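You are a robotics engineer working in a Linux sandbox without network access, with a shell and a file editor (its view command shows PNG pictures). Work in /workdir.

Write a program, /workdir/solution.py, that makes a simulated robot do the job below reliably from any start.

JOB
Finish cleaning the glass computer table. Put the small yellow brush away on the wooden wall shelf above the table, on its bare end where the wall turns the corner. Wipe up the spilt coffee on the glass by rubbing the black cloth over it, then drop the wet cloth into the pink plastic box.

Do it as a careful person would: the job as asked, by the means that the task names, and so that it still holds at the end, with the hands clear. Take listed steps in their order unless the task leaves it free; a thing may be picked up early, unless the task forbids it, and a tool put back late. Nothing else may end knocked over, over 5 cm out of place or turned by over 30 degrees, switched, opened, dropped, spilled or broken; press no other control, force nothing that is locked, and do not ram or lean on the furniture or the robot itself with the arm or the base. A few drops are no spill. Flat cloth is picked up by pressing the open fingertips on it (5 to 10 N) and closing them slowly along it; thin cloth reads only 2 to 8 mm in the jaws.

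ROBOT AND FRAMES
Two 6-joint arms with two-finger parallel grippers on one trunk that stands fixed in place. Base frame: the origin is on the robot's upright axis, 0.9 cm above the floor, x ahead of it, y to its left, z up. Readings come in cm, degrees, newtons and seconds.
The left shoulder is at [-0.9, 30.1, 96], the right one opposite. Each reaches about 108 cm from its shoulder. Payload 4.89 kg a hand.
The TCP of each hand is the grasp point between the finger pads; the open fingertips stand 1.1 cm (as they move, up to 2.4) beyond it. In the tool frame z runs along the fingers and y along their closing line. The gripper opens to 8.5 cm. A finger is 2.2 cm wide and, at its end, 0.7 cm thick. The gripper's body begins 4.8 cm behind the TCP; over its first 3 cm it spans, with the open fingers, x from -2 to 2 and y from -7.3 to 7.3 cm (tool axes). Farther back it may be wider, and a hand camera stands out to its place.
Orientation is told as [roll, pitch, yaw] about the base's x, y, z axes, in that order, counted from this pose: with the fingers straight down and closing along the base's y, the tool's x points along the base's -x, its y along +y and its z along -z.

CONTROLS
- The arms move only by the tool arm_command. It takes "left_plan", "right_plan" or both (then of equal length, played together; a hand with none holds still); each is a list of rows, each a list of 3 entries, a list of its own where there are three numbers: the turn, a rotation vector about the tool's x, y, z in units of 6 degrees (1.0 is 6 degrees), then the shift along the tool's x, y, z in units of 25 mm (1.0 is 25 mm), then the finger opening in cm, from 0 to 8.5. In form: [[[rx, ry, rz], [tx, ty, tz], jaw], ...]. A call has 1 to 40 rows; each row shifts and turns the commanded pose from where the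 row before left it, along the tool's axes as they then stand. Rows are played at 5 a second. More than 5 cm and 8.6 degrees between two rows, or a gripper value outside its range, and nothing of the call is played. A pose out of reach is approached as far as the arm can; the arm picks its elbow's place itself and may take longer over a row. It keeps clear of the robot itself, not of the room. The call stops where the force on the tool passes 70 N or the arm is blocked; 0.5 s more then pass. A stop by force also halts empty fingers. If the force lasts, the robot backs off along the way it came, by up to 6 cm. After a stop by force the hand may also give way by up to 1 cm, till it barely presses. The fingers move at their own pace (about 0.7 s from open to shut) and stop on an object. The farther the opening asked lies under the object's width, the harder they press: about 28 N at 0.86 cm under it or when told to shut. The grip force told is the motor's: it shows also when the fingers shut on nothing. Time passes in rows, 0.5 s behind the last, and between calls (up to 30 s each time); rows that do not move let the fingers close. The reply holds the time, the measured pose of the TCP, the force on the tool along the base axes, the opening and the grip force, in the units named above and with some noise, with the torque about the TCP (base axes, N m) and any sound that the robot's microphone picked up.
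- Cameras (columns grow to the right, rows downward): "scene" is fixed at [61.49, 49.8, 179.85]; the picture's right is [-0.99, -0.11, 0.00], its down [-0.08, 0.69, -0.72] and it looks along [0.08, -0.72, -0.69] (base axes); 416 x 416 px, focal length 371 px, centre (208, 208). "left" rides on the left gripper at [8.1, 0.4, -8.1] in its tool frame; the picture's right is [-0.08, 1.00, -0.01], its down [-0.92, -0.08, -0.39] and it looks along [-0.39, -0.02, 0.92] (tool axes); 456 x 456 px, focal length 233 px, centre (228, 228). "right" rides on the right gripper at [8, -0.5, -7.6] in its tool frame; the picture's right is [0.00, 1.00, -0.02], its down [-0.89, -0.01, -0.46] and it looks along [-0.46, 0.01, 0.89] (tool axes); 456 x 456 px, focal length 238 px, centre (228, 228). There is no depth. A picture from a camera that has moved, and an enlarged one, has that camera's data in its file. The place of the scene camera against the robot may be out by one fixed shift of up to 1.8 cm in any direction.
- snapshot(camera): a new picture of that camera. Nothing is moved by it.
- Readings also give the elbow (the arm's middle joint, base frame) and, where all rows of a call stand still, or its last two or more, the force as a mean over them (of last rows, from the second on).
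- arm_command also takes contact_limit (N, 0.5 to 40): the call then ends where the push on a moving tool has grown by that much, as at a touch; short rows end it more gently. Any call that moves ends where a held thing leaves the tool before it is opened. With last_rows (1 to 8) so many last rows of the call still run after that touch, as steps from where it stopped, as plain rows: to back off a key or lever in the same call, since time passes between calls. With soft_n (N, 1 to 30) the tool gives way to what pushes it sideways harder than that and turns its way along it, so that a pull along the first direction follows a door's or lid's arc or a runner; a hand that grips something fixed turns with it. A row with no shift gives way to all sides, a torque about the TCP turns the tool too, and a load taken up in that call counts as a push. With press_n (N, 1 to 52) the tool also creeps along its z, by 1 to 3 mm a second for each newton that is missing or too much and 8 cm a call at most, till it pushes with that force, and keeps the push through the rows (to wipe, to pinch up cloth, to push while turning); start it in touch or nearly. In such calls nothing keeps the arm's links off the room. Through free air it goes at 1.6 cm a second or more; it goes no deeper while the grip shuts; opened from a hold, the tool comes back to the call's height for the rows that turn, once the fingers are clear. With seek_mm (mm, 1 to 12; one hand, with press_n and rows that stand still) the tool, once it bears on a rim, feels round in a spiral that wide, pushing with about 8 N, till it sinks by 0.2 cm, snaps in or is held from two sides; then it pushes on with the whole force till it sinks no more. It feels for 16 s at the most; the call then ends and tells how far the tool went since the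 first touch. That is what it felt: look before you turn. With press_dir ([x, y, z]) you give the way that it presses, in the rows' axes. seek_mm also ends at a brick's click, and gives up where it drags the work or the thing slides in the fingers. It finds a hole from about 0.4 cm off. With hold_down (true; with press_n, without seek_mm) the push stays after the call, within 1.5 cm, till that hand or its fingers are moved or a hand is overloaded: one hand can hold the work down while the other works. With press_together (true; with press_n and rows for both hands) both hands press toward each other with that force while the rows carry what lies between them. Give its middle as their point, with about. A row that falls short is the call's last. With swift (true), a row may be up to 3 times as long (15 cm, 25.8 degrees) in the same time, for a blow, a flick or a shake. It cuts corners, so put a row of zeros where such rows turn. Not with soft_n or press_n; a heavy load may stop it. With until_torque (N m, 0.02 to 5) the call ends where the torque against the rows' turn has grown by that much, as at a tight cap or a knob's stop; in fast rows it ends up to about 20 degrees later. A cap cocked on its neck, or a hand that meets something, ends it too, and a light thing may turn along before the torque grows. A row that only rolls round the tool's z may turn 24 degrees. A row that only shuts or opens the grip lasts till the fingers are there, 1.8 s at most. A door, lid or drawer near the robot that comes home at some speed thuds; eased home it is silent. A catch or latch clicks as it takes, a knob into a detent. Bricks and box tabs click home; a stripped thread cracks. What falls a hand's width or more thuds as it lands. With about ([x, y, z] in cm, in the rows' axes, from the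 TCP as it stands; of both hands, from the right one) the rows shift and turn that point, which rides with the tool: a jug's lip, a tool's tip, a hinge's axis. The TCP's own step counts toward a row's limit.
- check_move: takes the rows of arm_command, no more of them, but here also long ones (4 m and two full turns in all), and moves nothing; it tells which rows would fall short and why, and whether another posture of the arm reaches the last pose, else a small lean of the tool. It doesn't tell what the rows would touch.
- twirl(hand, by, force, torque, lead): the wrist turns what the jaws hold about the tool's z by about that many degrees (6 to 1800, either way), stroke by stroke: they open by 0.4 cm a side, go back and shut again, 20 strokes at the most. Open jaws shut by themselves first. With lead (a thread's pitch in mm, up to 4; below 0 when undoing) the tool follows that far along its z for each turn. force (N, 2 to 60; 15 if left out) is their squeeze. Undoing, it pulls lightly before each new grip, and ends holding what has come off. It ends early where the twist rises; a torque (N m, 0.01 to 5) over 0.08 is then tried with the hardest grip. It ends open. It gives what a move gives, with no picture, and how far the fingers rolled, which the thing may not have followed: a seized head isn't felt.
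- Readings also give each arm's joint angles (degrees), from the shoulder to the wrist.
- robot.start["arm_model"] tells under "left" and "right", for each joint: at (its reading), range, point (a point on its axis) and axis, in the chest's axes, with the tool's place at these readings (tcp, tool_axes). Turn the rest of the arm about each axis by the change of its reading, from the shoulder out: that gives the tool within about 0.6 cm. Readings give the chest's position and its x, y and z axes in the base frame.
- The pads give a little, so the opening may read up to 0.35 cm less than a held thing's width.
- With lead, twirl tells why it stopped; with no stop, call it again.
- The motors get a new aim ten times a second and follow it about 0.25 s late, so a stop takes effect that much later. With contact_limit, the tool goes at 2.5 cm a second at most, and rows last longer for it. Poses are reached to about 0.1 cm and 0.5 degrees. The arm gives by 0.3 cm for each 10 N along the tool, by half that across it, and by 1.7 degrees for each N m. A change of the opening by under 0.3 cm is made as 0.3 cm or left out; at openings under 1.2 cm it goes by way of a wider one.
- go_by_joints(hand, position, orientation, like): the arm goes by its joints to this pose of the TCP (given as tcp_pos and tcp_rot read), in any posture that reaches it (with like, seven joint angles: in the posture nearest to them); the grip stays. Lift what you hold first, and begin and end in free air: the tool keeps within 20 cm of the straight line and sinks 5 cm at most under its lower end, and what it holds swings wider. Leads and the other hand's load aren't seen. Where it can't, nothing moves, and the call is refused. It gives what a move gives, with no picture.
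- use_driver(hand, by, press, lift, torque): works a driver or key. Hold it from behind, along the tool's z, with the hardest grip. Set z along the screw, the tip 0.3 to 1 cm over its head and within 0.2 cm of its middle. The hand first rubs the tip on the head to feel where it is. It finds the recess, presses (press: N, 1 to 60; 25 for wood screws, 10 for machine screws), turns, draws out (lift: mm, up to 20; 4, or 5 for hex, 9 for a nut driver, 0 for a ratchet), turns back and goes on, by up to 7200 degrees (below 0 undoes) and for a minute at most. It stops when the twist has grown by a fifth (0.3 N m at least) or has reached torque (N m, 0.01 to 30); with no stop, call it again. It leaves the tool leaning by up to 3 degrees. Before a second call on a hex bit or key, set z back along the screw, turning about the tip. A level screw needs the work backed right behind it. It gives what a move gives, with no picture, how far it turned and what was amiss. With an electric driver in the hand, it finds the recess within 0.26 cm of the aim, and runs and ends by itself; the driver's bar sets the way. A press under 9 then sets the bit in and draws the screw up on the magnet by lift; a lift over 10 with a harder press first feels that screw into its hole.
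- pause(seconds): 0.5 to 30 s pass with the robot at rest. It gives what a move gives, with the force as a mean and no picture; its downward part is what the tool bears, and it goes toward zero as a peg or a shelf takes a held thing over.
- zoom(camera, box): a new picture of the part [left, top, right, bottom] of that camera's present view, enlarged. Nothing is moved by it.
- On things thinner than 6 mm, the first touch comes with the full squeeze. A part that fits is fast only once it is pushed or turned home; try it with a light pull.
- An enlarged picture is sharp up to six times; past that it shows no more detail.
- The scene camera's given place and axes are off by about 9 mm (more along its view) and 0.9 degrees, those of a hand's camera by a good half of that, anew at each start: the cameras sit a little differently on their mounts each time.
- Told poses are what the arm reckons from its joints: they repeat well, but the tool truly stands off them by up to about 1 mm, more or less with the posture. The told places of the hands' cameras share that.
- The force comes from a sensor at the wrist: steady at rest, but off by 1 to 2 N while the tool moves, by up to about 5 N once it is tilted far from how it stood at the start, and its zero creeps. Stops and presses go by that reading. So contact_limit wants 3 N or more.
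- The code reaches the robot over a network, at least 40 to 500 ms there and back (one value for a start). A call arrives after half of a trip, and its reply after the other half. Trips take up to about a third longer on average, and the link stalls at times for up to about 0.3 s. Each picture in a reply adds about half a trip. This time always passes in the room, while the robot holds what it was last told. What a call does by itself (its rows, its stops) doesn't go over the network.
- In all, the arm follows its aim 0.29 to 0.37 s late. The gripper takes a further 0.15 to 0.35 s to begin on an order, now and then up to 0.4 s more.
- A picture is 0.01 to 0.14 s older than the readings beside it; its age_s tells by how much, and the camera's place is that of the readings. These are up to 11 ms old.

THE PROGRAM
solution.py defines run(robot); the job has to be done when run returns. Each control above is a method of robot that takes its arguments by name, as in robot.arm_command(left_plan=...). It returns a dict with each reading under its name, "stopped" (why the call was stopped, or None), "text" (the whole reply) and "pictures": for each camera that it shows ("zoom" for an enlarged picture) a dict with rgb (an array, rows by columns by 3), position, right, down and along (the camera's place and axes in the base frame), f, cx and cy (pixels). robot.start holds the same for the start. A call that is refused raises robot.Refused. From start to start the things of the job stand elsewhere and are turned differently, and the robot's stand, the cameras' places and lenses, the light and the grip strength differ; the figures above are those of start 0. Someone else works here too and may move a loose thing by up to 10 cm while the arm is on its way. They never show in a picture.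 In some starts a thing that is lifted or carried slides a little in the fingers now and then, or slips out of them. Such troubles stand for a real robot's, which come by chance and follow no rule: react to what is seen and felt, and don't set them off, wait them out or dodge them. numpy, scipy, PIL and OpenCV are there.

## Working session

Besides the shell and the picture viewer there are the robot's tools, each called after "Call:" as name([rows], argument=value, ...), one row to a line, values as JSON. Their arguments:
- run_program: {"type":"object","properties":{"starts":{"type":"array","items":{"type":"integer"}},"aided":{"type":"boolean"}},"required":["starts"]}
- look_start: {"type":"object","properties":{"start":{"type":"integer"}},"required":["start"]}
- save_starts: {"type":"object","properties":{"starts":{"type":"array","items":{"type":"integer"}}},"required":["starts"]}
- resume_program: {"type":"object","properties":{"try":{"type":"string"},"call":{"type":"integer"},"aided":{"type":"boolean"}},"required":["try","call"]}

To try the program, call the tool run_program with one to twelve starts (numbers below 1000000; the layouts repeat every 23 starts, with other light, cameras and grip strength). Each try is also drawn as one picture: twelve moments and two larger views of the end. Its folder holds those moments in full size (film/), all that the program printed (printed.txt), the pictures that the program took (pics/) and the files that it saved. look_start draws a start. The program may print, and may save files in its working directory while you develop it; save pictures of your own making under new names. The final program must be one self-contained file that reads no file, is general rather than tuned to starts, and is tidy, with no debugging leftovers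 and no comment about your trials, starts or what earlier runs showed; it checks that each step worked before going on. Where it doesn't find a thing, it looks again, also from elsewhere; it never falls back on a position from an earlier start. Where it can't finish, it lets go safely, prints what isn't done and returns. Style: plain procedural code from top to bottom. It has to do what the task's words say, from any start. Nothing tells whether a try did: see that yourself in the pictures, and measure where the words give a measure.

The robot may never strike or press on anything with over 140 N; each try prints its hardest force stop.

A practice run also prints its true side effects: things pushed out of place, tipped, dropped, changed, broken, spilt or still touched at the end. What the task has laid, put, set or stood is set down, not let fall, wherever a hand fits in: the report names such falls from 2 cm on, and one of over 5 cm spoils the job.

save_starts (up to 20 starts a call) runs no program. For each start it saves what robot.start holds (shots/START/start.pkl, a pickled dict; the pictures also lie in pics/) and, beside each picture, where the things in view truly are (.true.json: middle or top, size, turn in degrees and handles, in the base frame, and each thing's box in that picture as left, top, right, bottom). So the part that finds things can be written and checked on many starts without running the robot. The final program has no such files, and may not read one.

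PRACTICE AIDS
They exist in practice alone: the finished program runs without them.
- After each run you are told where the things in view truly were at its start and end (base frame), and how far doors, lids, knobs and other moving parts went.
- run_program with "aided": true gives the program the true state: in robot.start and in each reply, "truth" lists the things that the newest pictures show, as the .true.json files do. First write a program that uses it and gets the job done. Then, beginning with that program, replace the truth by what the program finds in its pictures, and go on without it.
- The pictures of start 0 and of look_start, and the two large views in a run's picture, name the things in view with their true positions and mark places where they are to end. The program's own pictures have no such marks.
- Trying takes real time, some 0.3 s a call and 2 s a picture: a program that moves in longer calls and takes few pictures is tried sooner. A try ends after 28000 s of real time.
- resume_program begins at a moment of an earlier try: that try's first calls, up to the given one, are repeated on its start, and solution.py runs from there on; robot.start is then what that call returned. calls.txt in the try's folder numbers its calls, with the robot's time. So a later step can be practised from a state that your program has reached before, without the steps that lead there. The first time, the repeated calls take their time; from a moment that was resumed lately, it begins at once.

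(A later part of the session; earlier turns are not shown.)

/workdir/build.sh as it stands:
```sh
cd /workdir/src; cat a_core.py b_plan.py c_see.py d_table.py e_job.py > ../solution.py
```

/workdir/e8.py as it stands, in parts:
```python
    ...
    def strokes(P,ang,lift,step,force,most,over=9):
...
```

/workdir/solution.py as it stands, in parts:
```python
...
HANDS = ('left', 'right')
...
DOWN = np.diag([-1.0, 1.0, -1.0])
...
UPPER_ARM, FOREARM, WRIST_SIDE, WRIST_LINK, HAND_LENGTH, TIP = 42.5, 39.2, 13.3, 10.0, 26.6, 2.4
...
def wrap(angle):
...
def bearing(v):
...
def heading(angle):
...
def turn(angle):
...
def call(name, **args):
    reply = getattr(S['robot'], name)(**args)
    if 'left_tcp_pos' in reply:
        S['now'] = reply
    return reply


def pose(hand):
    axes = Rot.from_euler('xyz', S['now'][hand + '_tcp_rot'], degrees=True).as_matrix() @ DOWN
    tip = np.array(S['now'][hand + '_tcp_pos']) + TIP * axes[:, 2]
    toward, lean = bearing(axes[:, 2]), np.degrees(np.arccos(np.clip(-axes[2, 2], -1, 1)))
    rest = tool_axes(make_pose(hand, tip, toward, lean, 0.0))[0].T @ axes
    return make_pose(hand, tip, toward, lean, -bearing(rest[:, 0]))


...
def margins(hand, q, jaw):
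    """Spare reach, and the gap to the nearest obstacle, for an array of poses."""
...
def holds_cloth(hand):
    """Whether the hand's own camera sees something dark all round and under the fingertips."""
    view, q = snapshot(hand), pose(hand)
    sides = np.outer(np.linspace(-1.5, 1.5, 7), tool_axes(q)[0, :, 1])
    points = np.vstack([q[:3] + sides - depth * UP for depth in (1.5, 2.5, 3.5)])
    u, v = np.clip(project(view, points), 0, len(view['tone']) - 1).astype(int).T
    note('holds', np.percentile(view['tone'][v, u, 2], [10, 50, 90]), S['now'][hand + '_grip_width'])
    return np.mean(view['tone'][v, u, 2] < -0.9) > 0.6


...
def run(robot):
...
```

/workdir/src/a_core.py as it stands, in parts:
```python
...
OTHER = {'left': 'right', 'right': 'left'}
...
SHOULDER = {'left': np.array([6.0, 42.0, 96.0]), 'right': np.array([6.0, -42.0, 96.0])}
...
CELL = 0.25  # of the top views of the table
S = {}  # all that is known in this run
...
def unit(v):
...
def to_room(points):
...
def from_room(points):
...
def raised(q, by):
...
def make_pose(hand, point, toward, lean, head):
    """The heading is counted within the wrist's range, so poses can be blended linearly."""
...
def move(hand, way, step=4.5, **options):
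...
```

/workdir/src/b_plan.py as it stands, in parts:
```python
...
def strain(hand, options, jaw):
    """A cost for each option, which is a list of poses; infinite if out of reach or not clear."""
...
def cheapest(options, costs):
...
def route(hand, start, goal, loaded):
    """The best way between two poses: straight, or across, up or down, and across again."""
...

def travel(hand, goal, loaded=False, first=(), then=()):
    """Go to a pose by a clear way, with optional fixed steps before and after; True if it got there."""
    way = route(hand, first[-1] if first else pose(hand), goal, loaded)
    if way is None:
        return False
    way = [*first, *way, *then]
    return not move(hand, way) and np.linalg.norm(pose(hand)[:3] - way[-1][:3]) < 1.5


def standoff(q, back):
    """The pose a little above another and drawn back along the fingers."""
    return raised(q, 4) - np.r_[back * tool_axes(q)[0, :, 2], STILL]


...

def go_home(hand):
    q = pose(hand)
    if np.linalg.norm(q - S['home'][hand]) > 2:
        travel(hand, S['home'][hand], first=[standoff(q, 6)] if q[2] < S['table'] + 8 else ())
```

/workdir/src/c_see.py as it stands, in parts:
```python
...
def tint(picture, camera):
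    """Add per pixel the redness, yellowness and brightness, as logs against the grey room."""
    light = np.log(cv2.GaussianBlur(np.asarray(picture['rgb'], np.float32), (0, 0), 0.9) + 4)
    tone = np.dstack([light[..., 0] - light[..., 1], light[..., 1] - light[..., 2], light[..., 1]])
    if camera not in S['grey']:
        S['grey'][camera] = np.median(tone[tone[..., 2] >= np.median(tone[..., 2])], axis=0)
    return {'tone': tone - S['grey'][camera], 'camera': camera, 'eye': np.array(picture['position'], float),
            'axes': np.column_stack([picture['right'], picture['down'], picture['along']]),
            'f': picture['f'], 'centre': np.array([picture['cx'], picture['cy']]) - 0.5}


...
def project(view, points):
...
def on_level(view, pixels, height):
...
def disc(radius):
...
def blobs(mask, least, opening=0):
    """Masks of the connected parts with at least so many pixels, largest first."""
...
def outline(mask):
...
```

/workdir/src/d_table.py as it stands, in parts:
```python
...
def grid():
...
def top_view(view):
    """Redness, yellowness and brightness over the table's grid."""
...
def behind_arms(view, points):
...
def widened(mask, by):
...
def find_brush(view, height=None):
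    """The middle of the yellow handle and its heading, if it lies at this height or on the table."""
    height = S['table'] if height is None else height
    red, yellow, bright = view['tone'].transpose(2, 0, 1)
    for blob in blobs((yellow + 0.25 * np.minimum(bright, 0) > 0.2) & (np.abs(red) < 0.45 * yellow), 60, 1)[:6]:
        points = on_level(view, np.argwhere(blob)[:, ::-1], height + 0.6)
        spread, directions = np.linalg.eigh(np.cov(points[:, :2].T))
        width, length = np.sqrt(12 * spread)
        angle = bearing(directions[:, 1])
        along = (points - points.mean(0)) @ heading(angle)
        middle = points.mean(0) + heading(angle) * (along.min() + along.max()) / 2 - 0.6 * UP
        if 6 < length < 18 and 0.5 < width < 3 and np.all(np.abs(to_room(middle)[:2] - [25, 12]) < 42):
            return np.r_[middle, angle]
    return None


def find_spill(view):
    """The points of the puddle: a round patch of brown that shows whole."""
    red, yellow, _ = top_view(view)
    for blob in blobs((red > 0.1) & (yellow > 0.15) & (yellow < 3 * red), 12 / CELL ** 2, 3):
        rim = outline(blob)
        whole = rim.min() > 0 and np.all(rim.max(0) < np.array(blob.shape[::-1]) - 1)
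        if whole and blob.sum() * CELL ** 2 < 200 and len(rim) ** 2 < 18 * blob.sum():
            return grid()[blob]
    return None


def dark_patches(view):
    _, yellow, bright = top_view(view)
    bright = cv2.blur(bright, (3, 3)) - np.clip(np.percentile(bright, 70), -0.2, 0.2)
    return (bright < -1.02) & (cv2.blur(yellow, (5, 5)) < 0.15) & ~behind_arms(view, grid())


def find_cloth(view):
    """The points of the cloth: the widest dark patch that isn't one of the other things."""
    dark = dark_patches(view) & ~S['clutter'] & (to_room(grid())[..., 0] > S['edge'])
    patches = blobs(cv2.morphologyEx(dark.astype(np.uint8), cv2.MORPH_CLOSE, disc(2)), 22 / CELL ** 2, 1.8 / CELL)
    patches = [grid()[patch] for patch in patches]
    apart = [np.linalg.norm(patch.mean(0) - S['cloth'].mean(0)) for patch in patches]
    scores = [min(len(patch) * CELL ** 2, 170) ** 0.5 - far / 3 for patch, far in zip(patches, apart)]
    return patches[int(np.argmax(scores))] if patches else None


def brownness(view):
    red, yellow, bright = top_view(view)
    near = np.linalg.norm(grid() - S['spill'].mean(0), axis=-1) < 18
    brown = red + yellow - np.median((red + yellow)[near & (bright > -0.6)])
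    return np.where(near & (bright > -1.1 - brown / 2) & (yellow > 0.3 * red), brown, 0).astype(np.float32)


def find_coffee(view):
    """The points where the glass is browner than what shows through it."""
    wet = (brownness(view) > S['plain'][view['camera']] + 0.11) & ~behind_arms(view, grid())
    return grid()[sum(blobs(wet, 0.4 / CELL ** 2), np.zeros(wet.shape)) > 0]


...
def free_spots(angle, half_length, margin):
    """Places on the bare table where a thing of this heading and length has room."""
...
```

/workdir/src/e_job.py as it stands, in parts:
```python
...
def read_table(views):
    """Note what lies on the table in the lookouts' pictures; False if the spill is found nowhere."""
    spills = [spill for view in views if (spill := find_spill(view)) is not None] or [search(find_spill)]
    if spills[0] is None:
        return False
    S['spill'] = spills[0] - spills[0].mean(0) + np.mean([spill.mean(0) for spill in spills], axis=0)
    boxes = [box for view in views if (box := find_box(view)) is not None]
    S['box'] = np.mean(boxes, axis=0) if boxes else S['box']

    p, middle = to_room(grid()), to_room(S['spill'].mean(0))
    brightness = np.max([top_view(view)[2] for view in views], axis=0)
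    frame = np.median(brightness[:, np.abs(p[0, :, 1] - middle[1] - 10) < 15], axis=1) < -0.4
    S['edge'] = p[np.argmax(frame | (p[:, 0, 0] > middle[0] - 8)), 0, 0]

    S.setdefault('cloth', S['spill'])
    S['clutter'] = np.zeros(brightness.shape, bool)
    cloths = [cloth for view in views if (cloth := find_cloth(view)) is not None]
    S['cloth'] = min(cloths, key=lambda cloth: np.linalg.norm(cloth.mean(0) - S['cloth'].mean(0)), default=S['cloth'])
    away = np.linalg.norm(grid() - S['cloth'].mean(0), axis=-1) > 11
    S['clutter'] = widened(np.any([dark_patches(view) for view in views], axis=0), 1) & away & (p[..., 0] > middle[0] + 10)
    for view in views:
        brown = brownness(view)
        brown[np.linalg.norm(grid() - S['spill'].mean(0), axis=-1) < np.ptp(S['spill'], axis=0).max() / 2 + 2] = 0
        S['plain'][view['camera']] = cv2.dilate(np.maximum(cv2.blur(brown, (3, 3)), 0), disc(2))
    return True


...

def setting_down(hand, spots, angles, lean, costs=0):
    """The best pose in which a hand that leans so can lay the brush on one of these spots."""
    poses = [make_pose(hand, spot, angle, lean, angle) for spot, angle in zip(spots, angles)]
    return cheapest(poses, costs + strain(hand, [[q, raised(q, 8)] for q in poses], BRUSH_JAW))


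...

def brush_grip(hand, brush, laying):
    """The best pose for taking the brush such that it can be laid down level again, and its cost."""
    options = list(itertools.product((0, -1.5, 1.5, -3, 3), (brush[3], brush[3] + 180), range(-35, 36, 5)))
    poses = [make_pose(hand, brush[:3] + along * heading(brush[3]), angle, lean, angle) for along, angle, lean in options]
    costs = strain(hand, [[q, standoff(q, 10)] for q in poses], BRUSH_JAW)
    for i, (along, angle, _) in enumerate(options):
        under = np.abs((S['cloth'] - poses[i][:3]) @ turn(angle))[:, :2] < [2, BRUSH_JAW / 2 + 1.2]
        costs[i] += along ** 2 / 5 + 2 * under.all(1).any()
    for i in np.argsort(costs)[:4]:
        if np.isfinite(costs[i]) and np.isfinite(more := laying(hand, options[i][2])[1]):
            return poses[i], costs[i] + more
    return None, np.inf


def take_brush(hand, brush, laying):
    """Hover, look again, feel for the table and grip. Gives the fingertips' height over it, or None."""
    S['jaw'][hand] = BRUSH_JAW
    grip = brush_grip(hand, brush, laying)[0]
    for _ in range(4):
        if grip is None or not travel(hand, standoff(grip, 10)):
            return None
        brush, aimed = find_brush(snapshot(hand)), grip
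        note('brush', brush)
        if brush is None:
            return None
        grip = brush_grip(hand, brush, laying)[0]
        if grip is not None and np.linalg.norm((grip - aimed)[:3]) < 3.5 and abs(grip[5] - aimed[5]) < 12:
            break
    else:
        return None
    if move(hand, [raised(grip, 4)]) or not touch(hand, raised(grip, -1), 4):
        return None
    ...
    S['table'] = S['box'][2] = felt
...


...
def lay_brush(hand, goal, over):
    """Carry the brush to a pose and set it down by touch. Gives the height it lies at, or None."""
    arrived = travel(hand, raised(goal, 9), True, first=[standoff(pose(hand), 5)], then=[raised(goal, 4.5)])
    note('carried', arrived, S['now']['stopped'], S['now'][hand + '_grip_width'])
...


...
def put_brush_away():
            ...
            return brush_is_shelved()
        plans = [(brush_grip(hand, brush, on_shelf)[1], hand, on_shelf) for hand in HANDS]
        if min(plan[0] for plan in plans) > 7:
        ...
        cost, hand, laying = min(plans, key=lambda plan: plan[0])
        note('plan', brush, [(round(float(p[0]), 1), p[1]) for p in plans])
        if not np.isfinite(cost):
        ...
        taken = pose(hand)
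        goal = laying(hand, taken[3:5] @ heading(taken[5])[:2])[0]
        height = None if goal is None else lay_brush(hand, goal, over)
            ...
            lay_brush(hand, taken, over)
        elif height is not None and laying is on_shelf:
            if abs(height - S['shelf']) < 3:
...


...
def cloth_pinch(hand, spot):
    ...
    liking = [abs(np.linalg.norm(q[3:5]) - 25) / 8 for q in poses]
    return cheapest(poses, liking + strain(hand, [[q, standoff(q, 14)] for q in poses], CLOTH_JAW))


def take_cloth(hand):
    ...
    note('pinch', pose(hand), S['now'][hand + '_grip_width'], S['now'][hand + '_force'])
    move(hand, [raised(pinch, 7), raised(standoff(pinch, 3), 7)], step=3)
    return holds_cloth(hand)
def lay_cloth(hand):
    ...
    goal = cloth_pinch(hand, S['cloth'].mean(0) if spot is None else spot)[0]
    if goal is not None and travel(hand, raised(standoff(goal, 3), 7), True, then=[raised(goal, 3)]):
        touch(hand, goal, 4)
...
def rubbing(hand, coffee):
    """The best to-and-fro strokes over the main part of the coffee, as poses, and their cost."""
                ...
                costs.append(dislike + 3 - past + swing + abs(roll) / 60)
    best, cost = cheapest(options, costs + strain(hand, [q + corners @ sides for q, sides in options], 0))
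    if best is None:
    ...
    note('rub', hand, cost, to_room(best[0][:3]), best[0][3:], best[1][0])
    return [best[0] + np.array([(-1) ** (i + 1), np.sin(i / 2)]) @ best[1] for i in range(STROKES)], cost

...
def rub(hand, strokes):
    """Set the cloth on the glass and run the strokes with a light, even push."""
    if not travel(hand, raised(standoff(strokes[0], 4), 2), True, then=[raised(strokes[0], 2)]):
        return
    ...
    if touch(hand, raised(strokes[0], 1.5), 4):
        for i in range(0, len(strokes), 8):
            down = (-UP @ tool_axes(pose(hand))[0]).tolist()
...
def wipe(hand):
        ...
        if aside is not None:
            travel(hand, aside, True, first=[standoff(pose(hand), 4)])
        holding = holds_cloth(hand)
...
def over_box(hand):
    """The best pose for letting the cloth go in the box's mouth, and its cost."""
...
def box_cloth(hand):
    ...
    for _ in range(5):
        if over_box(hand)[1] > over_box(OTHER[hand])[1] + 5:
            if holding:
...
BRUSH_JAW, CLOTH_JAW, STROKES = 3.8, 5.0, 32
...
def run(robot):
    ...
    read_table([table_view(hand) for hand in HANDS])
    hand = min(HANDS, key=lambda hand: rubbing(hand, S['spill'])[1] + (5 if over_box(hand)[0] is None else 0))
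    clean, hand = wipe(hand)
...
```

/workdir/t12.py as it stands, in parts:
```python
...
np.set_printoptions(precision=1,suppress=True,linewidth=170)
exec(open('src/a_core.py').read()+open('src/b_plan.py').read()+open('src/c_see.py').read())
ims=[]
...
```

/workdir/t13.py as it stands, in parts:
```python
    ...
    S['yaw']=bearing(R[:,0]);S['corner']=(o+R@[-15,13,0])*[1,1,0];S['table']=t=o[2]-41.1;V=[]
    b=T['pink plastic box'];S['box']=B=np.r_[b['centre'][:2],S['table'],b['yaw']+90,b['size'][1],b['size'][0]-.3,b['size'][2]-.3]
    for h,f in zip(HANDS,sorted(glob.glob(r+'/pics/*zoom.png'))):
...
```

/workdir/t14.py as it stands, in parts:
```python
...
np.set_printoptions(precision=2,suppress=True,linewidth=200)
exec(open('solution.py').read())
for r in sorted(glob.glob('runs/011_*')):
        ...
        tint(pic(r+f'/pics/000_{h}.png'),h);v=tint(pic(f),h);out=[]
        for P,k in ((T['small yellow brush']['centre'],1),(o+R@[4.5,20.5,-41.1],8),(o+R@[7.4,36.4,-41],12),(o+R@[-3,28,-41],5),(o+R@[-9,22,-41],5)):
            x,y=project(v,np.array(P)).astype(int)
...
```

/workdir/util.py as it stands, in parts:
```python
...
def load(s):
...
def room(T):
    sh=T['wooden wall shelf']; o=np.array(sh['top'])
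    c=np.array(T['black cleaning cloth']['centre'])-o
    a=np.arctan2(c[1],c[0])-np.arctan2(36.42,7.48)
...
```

```bash
cd /workdir; python3 - <<'E'
s=open('src/c_see.py').read()
s=s.replace('''    return {'tone': tone - S['grey'][camera], 'camera': camera,''','''    tone -= S['grey'][camera]
    greyish = (np.abs(tone[..., :2]).max(-1) < 0.2) & (tone[..., 2] > -0.45)
    if greyish.mean() > 0.1:
        tone[..., :2] -= np.median(tone[greyish], axis=0)[:2]
    return {'tone': tone, 'camera': camera,''')
open('src/c_see.py','w').write(s)
s=open('src/d_table.py').read()
s=s.replace("(np.abs(red) < 0.45 * yellow)","(np.abs(red) < 0.5 * yellow)")
a=s.index('def find_spill');b=s.index('def brownness')
s=s[:a]+'''def find_spill(view):
    """The points of the puddle: a round patch of brown."""
    red, yellow, _ = top_view(view)
    for blob in blobs((red > 0.1) & (yellow > 0.15), 12 / CELL ** 2, 3):
        x, y, _ = to_room(grid()[blob].mean(0))
        if x > 0 and y < to_room(S['box'][:3])[1] and len(outline(blob)) ** 2 / 16 < blob.sum() < 200 / CELL ** 2:
            if not behind_shelf(view, grid()[blob].mean(0)):
                return grid()[blob]
    return None


def behind_shelf(view, points):
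    p = to_room(on_level(view, project(view, points), S['shelf']))
    return (view['eye'][2] > S['shelf']) & (p[..., 0] > -1) & (p[..., 1] < 1)


def dark_patches(view):
    """Where the table looks black; on its dark frame, where it is darker still."""
    _, yellow, bright = (cv2.blur(layer, (3, 3)) for layer in top_view(view))
    seen = ~behind_arms(view, grid())
    frame = bright[S['frame'] & seen & (bright < -0.4)]
    limit = np.where(S['frame'], min(np.median(frame) - 0.35, -1.0) if len(frame) else -1.2, -0.88)
    return (bright < limit) & (yellow < 0.17) & seen


def find_cloth(view):
    """The points of the cloth: a wide dark patch that is none of the other things."""
    dark = dark_patches(view) & ~S['clutter']
    patches = blobs(cv2.morphologyEx(dark.astype(np.uint8), cv2.MORPH_CLOSE, disc(2)), 22 / CELL ** 2, 1.8 / CELL)
    patches = [grid()[patch] for patch in patches]
    apart = [np.linalg.norm(patch.mean(0) - S['cloth'].mean(0)) for patch in patches]
    scores = [min(len(patch) * CELL ** 2, 170) ** 0.5 - far / 3 for patch, far in zip(patches, apart)]
    return patches[int(np.argmax(scores))] if patches else None


'''+s[b:]
s=s.replace("& ~behind_arms(view, grid())\n    return grid()[sum","\n    wet &= ~behind_arms(view, grid()) & ~behind_shelf(view, grid())\n    return grid()[sum").replace("wet = (brownness(view) > S['plain'][view['camera']] + 0.11) \n","wet = brownness(view) > S['plain'][view['camera']] + 0.11\n")
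open('src/d_table.py','w').write(s)
s=open('src/e_job.py').read()
a=s.index("    S.setdefault('cloth'");b=s.index("    for view in views:\n        brown")
s=s[:a]+'''    S.setdefault('cloth', S['spill'])
    S['clutter'] = (p[..., 0] < S['edge']) | (p[..., 1] < middle[1] - 10)
    S['frame'] = widened(brightness < -0.4, 1.5) & (p[..., 0] < S['edge'] + 9)
    cloths = [cloth for view in views if (cloth := find_cloth(view)) is not None]
    S['cloth'] = min(cloths, key=lambda cloth: np.linalg.norm(cloth.mean(0) - S['cloth'].mean(0)), default=S['cloth'])
    away = np.linalg.norm(grid() - S['cloth'].mean(0), axis=-1) > 11
    S['frame'] = widened(brightness < -0.4, 1.5) & away & (np.linalg.norm(p - middle, axis=-1) > 9)
    S['clutter'] |= widened(np.any([dark_patches(view) for view in views], axis=0), 2) & away & (p[..., 0] > middle[0] + 10)
'''+s[b:]
open('src/e_job.py','w').write(s)
E
sh build.sh; python3 t13.py
```

```text
46 dz0.1 edge2.2 box [True, False] [ 0.2 -0.8 -0.5] cloth [([0.1, -0.6], 186), ([-0.2, 0.4], 175)] brush [[-0.4, 0.4, -0.5], [0.5, -0.0, -0.8]] 0.2s
48 dz-0.9 edge3.2 box [True, True] [ 1.  -0.3 -0.3] cloth [([1.3, -0.6], 190), ([1.3, -0.7], 193)] brush [[0.9, 0.7, 0.4], [1.0, 0.3, -0.3]] 0.2s
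50 dz0.1 edge2.8 box [False, False] [0. 0. 0.] cloth [([0.7, -0.2], 190), ([1.3, 0.3], 185)] brush [[0.3, -0.0, -0.7], [1.3, 0.2, 0.5]] 0.2s
51 dz0.7 edge2.3 box [True, False] [-0.8 -1.3 -1.4] cloth [([-1.0, -1.5], 195), ([-0.6, 0.0], 178)] brush [[0.9, -0.7, -0.5], [0.1, -1.0, -0.1]] 0.2s
53 dz1.3 edge2.8 box [True, True] [ 0.9 -0.2  0.9] cloth [([1.1, -1.3], 191), ([1.1, 0.2], 186)] brush [[-0.3, -0.9, 0.9], [0.5, -0.5, 0.8]] 0.2s
59 dz-0.3 edge2.5 box [True, True] [ 1.1 -0.3  1.1] cloth [([1.4, -0.8], 186), ([0.8, -0.3], 186)] brush [[-1.0, 0.7, -0.7], [-0.6, 0.7, -0.3]] 0.2s
60 dz-0.1 edge2.5 box [True, True] [0.6 1.1 1. ] cloth [([1.1, 0.4], 194), ([-0.2, 0.9], 182)] brush [[-0.7, 0.7, 0.0], [-1.0, -0.4, -0.0]] 0.2s
62 dz1.0 edge1.8 box [True, True] [-0.5  0.5  1.1] cloth [([0.6, -0.7], 190), ([-1.1, 0.9], 176)] brush [[0.4, 0.3, 0.5], [-0.0, -1.1, 1.3]] 0.2s
63 dz0.3 edge1.5 box [True, True] [ 0.8 -0.2 -0.5] cloth [([1.1, -0.7], 190), ([1.0, 0.2], 177)] brush [[0.8, 0.5, 0.3], [1.4, 0.5, 0.7]] 0.2s
64 dz-1.5 edge2.0 box [True, True] [-0.2  0.1  0.2] cloth [([-0.5, 0.2], 171), ([0.3, -0.3], 184)] brush [[-0.5, 0.1, 0.1], [0.2, -0.4, 1.1]] 0.2s
65 dz0.1 edge1.7 box [True, True] [0.4 0.3 0.3] cloth [([1.0, 0.1], 190), ([0.1, 0.5], 172)] brush [[-0.4, 0.6, -0.4], [-0.2, 0.0, 0.3]] 0.2s
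68 dz1.2 edge2.7 box [True, True] [ 0.1 -0.5  0.3] cloth [([1.3, -1.5], 190), ([-0.8, 0.1], 186)] brush [[1.5, 0.1, 0.2], [-0.7, -0.9, 0.3]] 0.2s
```

```bash
cd /workdir; cat > mock.py <<'E'
import sys,time
from util import load,room
import numpy as np
np.set_printoptions(precision=1,suppress=True,linewidth=170)
exec(open('solution.py').read())
VERB='-v' in sys.argv;RND='-r' in sys.argv
W={}
_note=note
def note(*a):
    if VERB:_note(*a)
    if a[0]=='rub':W['rub'+a[1]]='%s c%.1f l%.0f r%.0f a%.0f sw%d'%(a[1][0],a[2],np.hypot(*a[4][:2]),wrap(a[4][2]-bearing(a[4])),wrap(bearing(a[5])-S['yaw']),a[5][3:].any())
class Rob:
    class Refused(Exception):pass
    def __init__(s,d):
        s.start=d;s.st={h:(np.array(d[h+'_tcp_pos']),DOWN.copy()) for h in HANDS};s.t=0;s.w={h:8.5 for h in HANDS}
    def arm_command(s,contact_limit=None,press_n=None,press_dir=None,**pl):
        stop=None;n=len(list(pl.values())[0]);assert 0<n<=40
        for i in range(n):
            for k,rows in pl.items():
                h=k[:-5];r,t,j=rows[i];p,A=s.st[h];assert np.linalg.norm(r)*6<=8.6 and np.linalg.norm(t)*2.5<=5
                p=p+A@np.array(t)*2.5;A=A@Rot.from_rotvec(np.radians(np.array(r)*6)).as_matrix();s.st[h]=p,A
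                tip=p+TIP*A[:,2]
                if j<1 and s.w[h]>1.3:
                    if np.linalg.norm(tip-W['brush'][:3])<4: W['held']=h,'brush'
                    else: W['held']=h,'cloth'
                    W['ev'].append('%s:%s l%.0f'%(h[0],W['held'][1][0],np.degrees(np.arccos(-A[2,2]))))
                if W.get('held') and W['held'][0]==h:
                    if j>1.6:
                        z=W['shelf'] if tip[2]>W['shelf']-3 else W['table']
                        W[W['held'][1]]=np.r_[tip[:2],z,bearing(A[:,0])];W['held']=None;W['ev'].append('>%s l%.0f'%((to_room(tip)-[0,0,z]).round().astype(int).tolist(),np.degrees(np.arccos(-A[2,2]))))
                    elif W['held'][1]=='brush': j=1.1
                s.w[h]=j
                S['now']=s.rep(None)
                if 'box' in S:
                    sp,g=margins(h,pose(h)[None],j);W['gap']=min(W['gap'],(g[0],s.t));W['spare']=min(W['spare'],sp[0])
                if press_n and np.any(t):W['wiper']=h
                z=W['shelf'] if tip[2]>W['shelf']-3 else W['table']
                if contact_limit and tip[2]<z+.1: stop='touch'
            s.t+=.2
            if stop:break
        s.t+=.8
        return s.rep(stop)
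    def rep(s,stop):
        r={'stopped':stop,'clock':s.t}
        for h,(p,A) in s.st.items(): r.update({h+'_tcp_pos':p,h+'_tcp_rot':Rot.from_matrix(A@DOWN).as_euler('xyz',degrees=True),h+'_grip_width':s.w[h],h+'_force':[0,0,0]})
        return r
def sq(c): return c[:3]+np.array([[x,y,0] for x in np.arange(-6.5,7,.5) for y in np.arange(-6.5,7,.5)])@turn(S['yaw']).T
def snapshot(c):return {'camera':c,'eye':np.zeros(3)}
def close_up(c,p):return snapshot(c)
def find_room(v):S.update(W['room']);return True
def fit_shelf(h):pass
def find_spill(v):return None
def find_box(v):return W['room']['box']
def find_brush(v,height=None):return W['brush'] if (height is None)==(W['brush'][2]<100) else None
def find_cloth(v):return sq(W['cloth'])
def holds_cloth(h):return W.get('held')==(h,'cloth')
def cloth_at_box(v):return 50,np.zeros((0,3))
def find_coffee(v):W['n']+=1;return S['spill'][:0 if W['n']>1 else None]
def read_table(v):
    g=grid();p=to_room(g);S['spill']=g[np.linalg.norm(g-W['pud'],axis=-1)<5];S['edge']=2.3;S['cloth']=sq(W['cloth']);S['clutter']=(p[...,0]>36)&(p[...,1]<30);return True
for s in [int(a) for a in sys.argv[1:] if a.isdigit()] or range(23):
    d,T=load(s);o,R=room(T);b=T['pink plastic box'];br=T['small yellow brush'];t=o[2]-41.1;W.clear()
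    W.update(ev=[],n=0,gap=(99,0),spare=99,shelf=o[2],table=t,pud=o+R@[4.5,20.5,-41.1],brush=np.r_[br['centre'][:2],t,br['yaw']],cloth=np.r_[T['black cleaning cloth']['centre'][:2],t])
    W['room']=dict(yaw=bearing(R[:,0]),corner=(o+R@[-15,13,0])*[1,1,0],shelf=o[2],table=t,depth=27.5,box=np.r_[b['centre'][:2],t,b['yaw']+90,b['size'][1],b['size'][0],b['size'][2]])
    if RND:
        while 1:
            p=W['brush'][:3]+np.random.uniform(4,10)*heading(np.random.uniform(0,360));a=W['brush'][3]+np.random.uniform(-20,20);x=(p-o)@R
            e=(p+np.outer([-7,0,8],heading(a))-o)@R
            if x[0]>-11 and x[1]<57 and not np.any((e[:,0]>17)&(e[:,1]>48)):break
        W['brush']=np.r_[p,a];W['ev'].append(str(np.r_[x[:2],wrap(a-W['room']['yaw'])].round()))
    t0=time.time();rb=Rob(d);run(rb)
    print(s,'t%.0f cpu%.0f gap%.1f@%.0f sp%.1f'%(rb.t,time.time()-t0,*W['gap'],W['spare']),W.get('rub'+W.get('wiper','')),'|',' '.join(W['ev']),flush=True)
E
OMP_NUM_THREADS=1 python3 mock.py 0 1 2 3 4 5 6 7 8 9 10 > m1.txt 2>&1 & OMP_NUM_THREADS=1 python3 mock.py 11 12 13 14 15 16 17 18 19 20 21 22 > m2.txt 2>&1; wait; cat m1.txt m2.txt
```

```text
Not done: brush
0 t4 cpu0 gap12.4@3 sp9.1 None | 
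Not done: brush
1 t4 cpu0 gap11.7@2 sp7.7 None | 
Not done: brush
2 t4 cpu0 gap16.7@2 sp8.8 None | 
Not done: brush
3 t4 cpu0 gap14.1@2 sp7.8 None | 
4 t126 cpu6 gap2.9@119 sp-0.4 l c1.1 l20 r0 a90 sw0 | r:b l25 >[14, -14, 0] l25 l:c l25 >[43, 42, 9] l20
/workdir/mock.py:26: RuntimeWarning: invalid value encountered in arccos
  W['ev'].append('%s:%s l%.0f'%(h[0],W['held'][1][0],np.degrees(np.arccos(-A[2,2]))))
/workdir/mock.py:30: RuntimeWarning: invalid value encountered in arccos
  W[W['held'][1]]=np.r_[tip[:2],z,bearing(A[:,0])];W['held']=None;W['ev'].append('>%s l%.0f'%((to_room(tip)-[0,0,z]).round().astype(int).tolist(),np.degrees(np.arccos(-A[2,2]))))
5 t119 cpu6 gap2.1@51 sp4.6 r c13.2 l50 r90 a90 sw0 | r:b lnan >[14, -14, 0] lnan r:c l25 >[42, 42, 9] l0
6 t128 cpu6 gap1.7@24 sp-0.2 l c1.1 l20 r0 a90 sw0 | r:b l15 >[12, -14, 0] l15 l:c l25 >[42, 42, 9] l20
7 t133 cpu6 gap-1.3@48 sp0.0 r c2.1 l25 r0 a90 sw0 | r:b l10 >[11, -14, 0] l10 r:c l25 >[40, 42, 12] l50
Not done: brush
8 t4 cpu0 gap13.9@2 sp9.2 None | 
9 t156 cpu6 gap-1.2@85 sp-0.2 r c1.6 l25 r0 a90 sw0 | r:b l15 >[14, -14, 0] l15 r:c l25 >[14, 24, 0] l25 l:c l25 >[42, 42, 8] l25
10 t130 cpu6 gap2.1@24 sp-0.7 l c2.8 l25 r0 a60 sw0 | r:b l15 >[14, -14, 0] l15 l:c l25 >[43, 42, 10] l35
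11 t128 cpu6 gap2.3@24 sp-1.0 l c1.7 l25 r0 a90 sw0 | r:b l15 >[14, -14, 0] l15 l:c l25 >[42, 42, 9] l20
Not done: brush
12 t4 cpu0 gap13.7@2 sp7.9 None | 
Not done: brush
13 t4 cpu0 gap13.9@2 sp10.7 None | 
14 t133 cpu6 gap-1.4@48 sp0.6 r c2.2 l25 r0 a90 sw0 | r:b l10 >[14, -14, 0] l10 r:c l25 >[42, 42, 11] l45
15 t126 cpu6 gap0.9@46 sp-0.3 l c1.8 l20 r-0 a60 sw0 | r:b l15 >[14, -14, 0] l15 l:c l25 >[43, 42, 10] l30
Not done: brush
16 t4 cpu0 gap14.6@2 sp8.6 None | 
Not done: brush
17 t4 cpu0 gap12.8@2 sp9.3 None | 
18 t126 cpu6 gap-0.7@81 sp-0.9 l c0.6 l15 r0 a90 sw0 | r:b l20 >[14, -14, 0] l20 l:c l25 >[42, 42, 9] l10
19 t128 cpu6 gap1.7@21 sp-0.7 l c1.8 l20 r0 a60 sw0 | r:b l15 >[11, -14, 0] l15 l:c l25 >[43, 42, 9] l30
20 t130 cpu6 gap1.3@8 sp-0.6 l c1.6 l25 r0 a90 sw0 | r:b l20 >[14, -14, 0] l20 l:c l25 >[42, 42, 9] l15
Not done: brush
21 t4 cpu0 gap13.6@2 sp8.8 None | 
Not done: brush
22 t4 cpu0 gap11.2@2 sp7.7 None | 
```

```bash
cd /workdir; python3 - <<'E'
s=open('src/e_job.py').read()
a=s.index("def setting_down");b=s.index("def take_brush")
s=s[:a]+'''def setting_down(hand, places, lean):
    """The best pose in which a hand that leans so lays the brush at one of the (spot, heading, cost)."""
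    poses = [make_pose(hand, spot, angle, lean, angle) for spot, angle, _ in places]
    return cheapest(poses, [place[2] for place in places] + strain(hand, [[q, standoff(q, 5)] for q in poses], BRUSH_JAW))


def shelf_places():
    return [(from_room([S['depth'] / 2 - short, -S['depth'] / 2, S['shelf']]), angle, short / 4)
            for short in (0, 1.5, 3) for angle in range(0, 360, 20)]


def passing_places(taker):
    """Free places on the table where this hand could take the brush."""
    places = [(spot, angle) for angle in S['yaw'] + np.arange(0, 360, 30) for spot in free_spots(angle, 7, 3.5)
              if np.any(np.abs((S['cloth'][::7] - spot) @ turn(angle))[:, :2] > [9, 4], axis=1).all()]
    grips = [[make_pose(taker, spot + 2 * unit((spot - SHOULDER[taker]) * [1, 1, 0]), angle + flip, 15, angle + flip)]
             for spot, angle in places for flip in (0, 180)]
    costs = strain(taker, grips, BRUSH_JAW).reshape(-1, 2).min(1) if places else []
    return sorted([(*place, cost) for place, cost in zip(places, costs)], key=lambda place: place[2])[:60]


def brush_grip(hand, brush, places):
    """The best pose for taking the brush so that it can be laid level at one of the places, and its cost."""
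    laying = {lean: setting_down(hand, places, lean)[1] for lean in range(-35, 36, 5)}
    poses, costs = [], []
    for along, angle in itertools.product((0, -1.5, 1.5, -3, 3), (brush[3], brush[3] + 180)):
        point = brush[:3] + along * heading(brush[3])
        on_cloth = np.all(np.abs((S['cloth'] - point) @ turn(angle))[:, :2] < [2, BRUSH_JAW / 2 + 1.2], axis=1).any()
        poses += [make_pose(hand, point, angle, lean, angle) for lean in laying]
        costs += [along ** 2 / 5 + 2 * on_cloth + cost / 2 for cost in laying.values()]
    return cheapest(poses, costs + strain(hand, [[q, standoff(q, 10)] for q in poses], BRUSH_JAW))


'''+s[b:]
s=s.replace("brush, laying)","brush, places)")
a=s.index("        plans = [(brush_grip");b=s.index("        note('plan'")
s=s[:a]+'''        shelf = shelf_places()
        plans = [(brush_grip(hand, brush, shelf)[1], hand, shelf) for hand in HANDS]
        taker = min(HANDS, key=lambda hand: setting_down(hand, shelf, 15)[1])
        if min(plan[0] for plan in plans) > 8 and (places := passing_places(taker)):
            plans.append((brush_grip(OTHER[taker], brush, places)[1] + 4, OTHER[taker], places))
        cost, hand, places = min(plans, key=lambda plan: plan[0])
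'''+s[b:]
s=s.replace("goal = laying(hand, taken","goal = setting_down(hand, places, taken").replace("laying is on_shelf","places is shelf")
s=s.replace("travel(hand, raised(goal, 9), True, first=[standoff(pose(hand), 5)], then=[raised(goal, 4.5)])","travel(hand, standoff(goal, 5), True, first=[standoff(pose(hand), 5)], then=[raised(goal, 4)])")
s=s.replace("move(hand, [raised(pinch, 7), raised(standoff(pinch, 3), 7)], step=3)","move(hand, [raised(pinch, 4), standoff(pinch, 10)], step=3)")
s=s.replace("[[q, standoff(q, 14)] for q in poses]","[[q, raised(q, 4), standoff(q, 7), standoff(q, 14)] for q in poses]")
s=s.replace("travel(hand, raised(standoff(goal, 3), 7), True, then=[raised(goal, 3)])","travel(hand, standoff(goal, 10), True, then=[raised(goal, 3)])")
s=s.replace("rubbing(hand, S['spill'])[1] + (5 if over_box(hand)[0] is None else 0))","rubbing(hand, S['spill'])[1] + min(over_box(hand)[1], over_box(OTHER[hand])[1] + 6))").replace("over_box(OTHER[hand])[1] + 5","over_box(OTHER[hand])[1] + 6")
open('src/e_job.py','w').write(s)
s=open('mock.py').read()
s=s.replace("np.arccos(-A[2,2])","np.arccos(min(1,-A[2,2]))").replace("(g[0],s.t))","(g[0],s.t,str(to_room(tip).round())+'/'.join(f.name for f in traceback.extract_stack()[2:-3])))").replace("import sys,time","import sys,time,traceback").replace("gap%.1f@%.0f sp","gap%.1f@%.0f%s sp").replace("gap=(99,0)","gap=(99,0,'')")
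open('mock.py','w').write(s)
E
sh build.sh; cat > mk.sh <<'E'
export OMP_NUM_THREADS=1; python3 mock.py $1 0 1 2 3 4 5 6 7 8 9 10 > m1.txt 2>&1 & python3 mock.py $1 11 12 13 14 15 16 17 18 19 20 21 22 > m2.txt 2>&1; wait; cat m1.txt m2.txt
E
sh mk.sh
```

```text
0 t128 cpu6 gap2.6@121[42. 42. 83.]box_cloth sp-0.6 l c2.1 l20 r0 a60 sw0 | r:b l20 >[14, -14, 0] l20 l:c l25 >[42, 42, 9] l30
1 t127 cpu7 gap2.1@120[42. 42. 83.]box_cloth sp0.1 l c1.1 l20 r0 a90 sw0 | r:b l20 >[14, -14, 0] l20 l:c l25 >[42, 42, 8] l15
2 t128 cpu6 gap2.4@122[42. 42. 84.]box_cloth sp-0.3 l c4.5 l35 r0 a60 sw0 | r:b l20 >[14, -14, 0] l20 l:c l25 >[42, 42, 9] l30
3 t128 cpu6 gap2.2@122[42. 42. 83.]box_cloth sp-0.8 l c1.4 l20 r0 a90 sw0 | r:b l20 >[14, -14, 0] l20 l:c l25 >[42, 42, 8] l15
4 t126 cpu7 gap2.9@120[43. 42. 83.]box_cloth sp0.6 l c1.1 l20 r0 a90 sw0 | r:b l25 >[14, -14, 0] l25 l:c l25 >[43, 42, 9] l20
5 t119 cpu7 gap2.1@51[20.  1. 75.]wipe/rub/touch/move sp4.6 r c13.2 l50 r90 a90 sw0 | r:b l0 >[14, -14, 0] l0 r:c l25 >[42, 42, 9] l0
6 t128 cpu6 gap2.6@121[42. 42. 84.]box_cloth sp-0.1 l c1.1 l20 r0 a90 sw0 | r:b l20 >[11, -14, 0] l20 l:c l25 >[42, 42, 9] l20
7 t132 cpu7 gap-1.1@48[18. -1. 85.]wipe/rub/travel/move sp0.1 r c2.0 l25 r0 a90 sw0 | r:b l20 >[14, -14, 0] l20 r:c l25 >[40, 42, 11] l50
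8 t153 cpu8 gap2.5@72[18.  0. 84.]wipe/rub/travel/move sp0.9 l c1.1 l20 r0 a90 sw0 | l:b l0 >[20, 38, 0] l0 r:b l20 >[14, -14, 0] l20 l:c l25 >[43, 42, 9] l25
9 t131 cpu6 gap2.2@124[42. 42. 83.]box_cloth sp0.6 l c2.4 l25 r0 a60 sw0 | r:b l20 >[14, -14, 0] l20 l:c l25 >[42, 42, 8] l25
10 t130 cpu7 gap2.5@122[43. 42. 85.]box_cloth/move sp-0.7 l c2.8 l25 r0 a60 sw0 | r:b l20 >[12, -14, 0] l20 l:c l25 >[43, 42, 9] l35
11 t129 cpu6 gap2.5@122[42. 42. 84.]box_cloth sp-0.4 l c1.7 l25 r0 a90 sw0 | r:b l20 >[12, -14, 0] l20 l:c l25 >[42, 42, 9] l20
12 t130 cpu6 gap1.8@25[ 14. -14. 119.]put_brush_away/lay_brush/touch/move sp0.1 l c1.8 l20 r0 a60 sw0 | r:b l15 >[14, -14, 0] l15 l:c l25 >[43, 42, 10] l30
13 t128 cpu6 gap-1.0@82[19. -0. 85.]wipe/rub/travel/move sp-1.0 l c0.7 l15 r0 a90 sw0 | r:b l20 >[14, -14, 0] l20 l:c l25 >[42, 42, 8] l15
14 t134 cpu6 gap-1.3@49[17.  2. 85.]wipe/rub/travel/move sp0.0 r c2.1 l25 r0 a90 sw0 | r:b l15 >[14, -14, 0] l15 r:c l25 >[42, 42, 11] l45
15 t126 cpu6 gap0.9@45[14.  1. 84.]wipe/rub/travel/move sp-0.3 l c1.8 l20 r-0 a60 sw0 | r:b l20 >[12, -14, 0] l20 l:c l25 >[43, 42, 10] l30
16 t129 cpu6 gap2.6@123[43. 42. 85.]box_cloth sp-0.9 l c3.1 l30 r0 a60 sw0 | r:b l20 >[14, -14, 0] l20 l:c l25 >[43, 42, 9] l35
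17 t155 cpu8 gap2.1@148[42. 42. 84.]box_cloth sp-0.0 l c1.7 l25 r0 a90 sw0 | r:b l5 >[12, 32, 0] l5 r:b l25 >[12, -14, 0] l25 l:c l25 >[42, 42, 8] l30
18 t126 cpu6 gap-0.7@81[19. -0. 85.]wipe/rub/travel/move sp-0.9 l c0.6 l15 r0 a90 sw0 | r:b l25 >[14, -14, 0] l25 l:c l25 >[42, 42, 9] l10
19 t128 cpu6 gap2.6@121[43. 42. 83.]box_cloth sp-1.0 l c1.8 l20 r0 a60 sw0 | r:b l20 >[14, -14, 0] l20 l:c l25 >[43, 42, 9] l30
20 t154 cpu7 gap2.5@147[42. 42. 84.]box_cloth sp-0.6 l c1.6 l25 r0 a90 sw0 | l:b l0 >[20, 38, 0] l0 r:b l20 >[14, -14, 0] l20 l:c l25 >[42, 42, 9] l15
21 t128 cpu6 gap2.1@122[42. 42. 83.]box_cloth sp-0.0 l c1.8 l20 r0 a60 sw0 | r:b l20 >[14, -14, 0] l20 l:c l25 >[42, 42, 8] l25
22 t152 cpu8 gap2.2@146[42. 42. 82.]box_cloth sp-0.5 l c1.7 l25 r0 a90 sw0 | l:b l0 >[20, 34, 0] l0 r:b l20 >[12, -14, 0] l20 l:c l25 >[42, 42, 8] l20
```

```bash
cd /workdir; python3 - <<'E'
s=open('src/e_job.py').read()
s=s.replace("[[q, standoff(q, 5)] for q in poses]","[[q, raised(q, 4), standoff(q, 3)] for q in poses]")
s=s.replace('''angle, short / 4)
            for short in (0, 1.5, 3) for angle in range(0, 360, 20)]''','''S['yaw'] + angle, short / 4)
            for short in (0, 2, 4, 6) for angle in range(0, 360, 20) if short + 9 * abs(heading(angle)[0]) <= 11]''')
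s=s.replace("travel(hand, standoff(goal, 5), True, first=[standoff(pose(hand), 5)], then=[raised(goal, 4)])","travel(hand, standoff(goal, 3), True, then=[raised(goal, 4)])")
s=s.replace("travel(hand, aside, True, first=[standoff(pose(hand), 4)])","travel(hand, aside, True)")
s=s.replace("sorted([(*place, cost) for place, cost in zip(places, costs)], key=lambda place: place[2])[:60]","""sorted([(spot, angle, cost + np.linalg.norm(spot - S['spill'].mean(0)) / 6)
                   for (spot, angle), cost in zip(places, costs)], key=lambda place: place[2])[:60]""")
s=s.replace("[q + corners @ sides for q, sides in options], 0))","[[*q + corners @ sides, standoff(q + sides[0], 6)] for q, sides in options], 0))")
s=s.replace("np.array([(-1) ** (i + 1), np.sin(i / 2)]) @ best[1] for i in range(STROKES)]","np.array([(-1) ** i, np.sin(i / 2)]) @ best[1] for i in range(STROKES + 1)]")
s=s.replace("raised(standoff(strokes[0], 4), 2)","standoff(strokes[0], 6)").replace("for i in range(0, len(strokes), 8):","for i in range(1, len(strokes), 8):")
open('src/e_job.py','w').write(s)
s=open('src/b_plan.py').read()
a=s.index("def travel");b=s.index("def standoff")
s=s[:a]+'''def travel(hand, goal, loaded=False, then=()):
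    """Rise from the table, go to a pose by a clear way and then straight on; True if it got there."""
    start = pose(hand)
    if start[2] < S['table'] + 5:
        lifts = np.array([standoff(start, 6), standoff(start, 2), raised(start, 3)])
        spare, gap = margins(hand, lifts, S['jaw'][hand])
        start = lifts[np.argmax(np.minimum(gap, 3) + np.minimum(spare, 0))]
    way = route(hand, start, goal, loaded)
    if way is None:
        note('no route', start, goal)
        return False
    way = [start, *way, *then]
    return not move(hand, way) and np.linalg.norm(pose(hand)[:3] - way[-1][:3]) < 1.5


'''+s[b:]
s=s[:s.index("def go_home")]+'''def go_home(hand):
    if np.linalg.norm(pose(hand) - S['home'][hand]) > 2:
        travel(hand, S['home'][hand])


'''
open('src/b_plan.py','w').write(s)
E
sh build.sh; sh mk.sh
```

```text
0 t129 cpu8 gap2.6@122[42. 42. 83.]box_cloth sp-0.6 l c2.1 l20 r0 a60 sw0 | r:b l20 >[14, -14, 0] l20 l:c l25 >[42, 42, 9] l30
1 t130 cpu8 gap2.1@123[42. 42. 83.]box_cloth sp-0.8 l c1.1 l20 r0 a90 sw0 | r:b l20 >[14, -14, 0] l20 l:c l25 >[42, 42, 8] l15
2 t131 cpu8 gap2.4@124[42. 42. 84.]box_cloth sp-0.3 l c4.5 l35 r0 a60 sw0 | r:b l20 >[14, -14, 0] l20 l:c l25 >[42, 42, 9] l30
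3 t130 cpu8 gap2.2@123[42. 42. 83.]box_cloth sp0.4 l c1.4 l20 r0 a90 sw0 | r:b l20 >[14, -14, 0] l20 l:c l25 >[42, 42, 8] l15
4 t128 cpu8 gap2.9@122[43. 42. 83.]box_cloth sp-0.7 l c1.1 l20 r0 a90 sw0 | r:b l25 >[14, -14, 0] l25 l:c l25 >[43, 42, 9] l20
5 t121 cpu8 gap2.1@52[20. 13. 75.]wipe/rub/touch/move sp4.6 r c13.2 l50 r90 a90 sw0 | r:b l0 >[14, -14, 0] l0 r:c l25 >[42, 42, 9] l0
6 t130 cpu8 gap2.6@123[42. 42. 84.]box_cloth sp-0.7 l c1.1 l20 r0 a90 sw0 | r:b l20 >[14, -14, 0] l20 l:c l25 >[42, 42, 9] l20
7 t135 cpu8 gap2.0@127[40. 42. 87.]box_cloth sp0.1 r c2.5 l30 r0 a90 sw0 | r:b l20 >[14, -14, 0] l20 r:c l25 >[40, 42, 11] l50
8 t155 cpu9 gap2.7@148[43. 42. 84.]box_cloth sp1.1 l c1.1 l20 r0 a90 sw0 | l:b l0 >[14, 32, 0] l0 r:b l25 >[14, -14, 0] l25 l:c l25 >[43, 42, 9] l25
9 t132 cpu8 gap2.2@125[42. 42. 83.]box_cloth sp0.1 l c2.4 l25 r0 a60 sw0 | r:b l20 >[14, -14, 0] l20 l:c l25 >[42, 42, 8] l25
10 t132 cpu8 gap2.5@124[43. 42. 85.]box_cloth/move sp-0.7 l c2.8 l25 r0 a60 sw0 | r:b l20 >[14, -14, 0] l20 l:c l25 >[43, 42, 9] l35
11 t132 cpu8 gap2.5@125[42. 42. 84.]box_cloth sp0.5 l c1.7 l25 r0 a90 sw0 | r:b l20 >[14, -14, 0] l20 l:c l25 >[42, 42, 9] l20
12 t132 cpu8 gap1.7@24[ 14. -14. 121.]put_brush_away/lay_brush/travel/move sp-0.1 l c1.8 l20 r0 a60 sw0 | r:b l15 >[14, -14, 0] l15 l:c l25 >[43, 42, 10] l30
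13 t128 cpu8 gap2.1@121[42. 42. 83.]box_cloth sp-1.0 l c0.7 l15 r0 a90 sw0 | r:b l20 >[14, -14, 0] l20 l:c l25 >[42, 42, 8] l15
14 t135 cpu8 gap2.1@127[42. 42. 86.]box_cloth sp0.7 r c2.5 l30 r0 a90 sw0 | r:b l15 >[14, -14, 0] l15 r:c l25 >[42, 42, 11] l45
15 t128 cpu8 gap2.7@120[43. 42. 84.]box_cloth/move sp-0.3 l c1.8 l20 r-0 a60 sw0 | r:b l20 >[14, -14, 0] l20 l:c l25 >[43, 42, 10] l30
16 t131 cpu8 gap2.6@124[43. 42. 85.]box_cloth sp-0.3 l c3.1 l30 r0 a60 sw0 | r:b l20 >[14, -14, 0] l20 l:c l25 >[43, 42, 9] l35
17 t157 cpu9 gap2.1@150[42. 42. 84.]box_cloth sp-0.5 l c1.7 l25 r0 a90 sw0 | l:b l0 >[14, 32, 0] l0 r:b l25 >[14, -14, 0] l25 l:c l25 >[42, 42, 8] l30
18 t128 cpu8 gap2.8@121[42. 42. 85.]box_cloth sp-0.9 l c0.6 l15 r0 a90 sw0 | r:b l20 >[14, -14, 0] l20 l:c l25 >[42, 42, 9] l10
19 t131 cpu8 gap2.6@124[43. 42. 83.]box_cloth sp-1.0 l c1.8 l20 r0 a60 sw0 | r:b l20 >[12, -14, 0] l20 l:c l25 >[43, 42, 9] l30
20 t156 cpu10 gap2.5@150[42. 42. 84.]box_cloth sp-0.6 l c1.6 l25 r0 a90 sw0 | l:b l0 >[14, 32, 0] l0 r:b l20 >[14, -14, 0] l20 l:c l25 >[42, 42, 9] l15
21 t130 cpu8 gap2.1@123[42. 42. 83.]box_cloth sp-0.0 l c1.8 l20 r0 a60 sw0 | r:b l20 >[14, -14, 0] l20 l:c l25 >[42, 42, 8] l25
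22 t157 cpu9 gap2.2@151[42. 42. 82.]box_cloth sp0.0 l c1.7 l25 r0 a90 sw0 | l:b l0 >[14, 32, 0] l0 r:b l20 >[14, -14, 0] l20 l:c l25 >[42, 42, 8] l20
```

```bash
cd /workdir; python3 - <<'E'
s=open('src/e_job.py').read()
a=s.index("def shelf_places");b=s.index("def passing_places")
s=s[:a]+'''def shelf_places():
    """Places near the middle of the bare end where the whole brush lies on the board."""
    half = S['depth'] / 2
    return [(from_room([half - x, y - half, S['shelf']]), S['yaw'] + angle, (x + y) / 4)
            for x, y, angle in itertools.product((0, 3), (0, 2.5, 5), range(0, 360, 15))
            if np.all([x, y] + 9 * np.abs(heading(angle)[:2]) < half - 2)]


'''+s[b:]
open('src/e_job.py','w').write(s)
E
sh build.sh; sh mk.sh | cut -d'|' -f2 | cut -c1-60 | cat -n
```

```text
     1	 r:b l15 >[14, -9, 0] l15 l:c l25 >[42, 42, 9] l30
     2	 r:b l15 >[14, -9, 0] l15 l:c l25 >[42, 42, 8] l15
     3	 r:b l10 >[14, -9, 0] l10 l:c l25 >[42, 42, 9] l30
     4	 r:b l15 >[14, -11, 0] l15 l:c l25 >[42, 42, 8] l15
     5	 r:b l25 >[14, -14, 0] l25 l:c l25 >[43, 42, 9] l20
     6	 r:b l0 >[14, -14, 0] l0 r:c l25 >[42, 42, 9] l0
     7	 r:b l15 >[14, -9, 0] l15 l:c l25 >[42, 42, 9] l20
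     8	 r:b l10 >[14, -9, 0] l10 r:c l25 >[40, 42, 12] l50
     9	 l:b l0 >[14, 32, 0] l0 r:b l20 >[14, -11, 0] l20 l:c l25 >[
    10	 r:b l15 >[14, -11, 0] l15 l:c l25 >[42, 42, 8] l25
    11	 r:b l15 >[14, -9, 0] l15 l:c l25 >[43, 42, 10] l35
    12	 r:b l15 >[14, -11, 0] l15 l:c l25 >[42, 42, 9] l20
    13	 r:b l10 >[14, -9, 0] l10 l:c l25 >[43, 42, 10] l30
    14	 r:b l15 >[14, -9, 0] l15 l:c l25 >[42, 42, 8] l15
    15	 r:b l10 >[14, -9, 0] l10 r:c l25 >[42, 42, 11] l45
    16	 r:b l15 >[14, -11, 0] l15 l:c l25 >[43, 42, 10] l30
    17	 r:b l15 >[14, -11, 0] l15 l:c l25 >[43, 42, 10] l35
    18	 r:b l15 >[11, -9, 0] l15 l:c l25 >[42, 42, 8] l30
    19	 r:b l20 >[14, -11, 0] l20 l:c l25 >[42, 42, 9] l10
    20	 r:b l15 >[14, -9, 0] l15 l:c l25 >[43, 42, 9] l30
    21	 l:b l0 >[14, 32, 0] l0 r:b l10 >[14, -9, 0] l10 l:c l25 >[4
    22	 r:b l10 >[14, -9, 0] l10 l:c l25 >[42, 42, 8] l25
    23	 l:b l0 >[14, 32, 0] l0 r:b l15 >[14, -9, 0] l15 l:c l25 >[4
```

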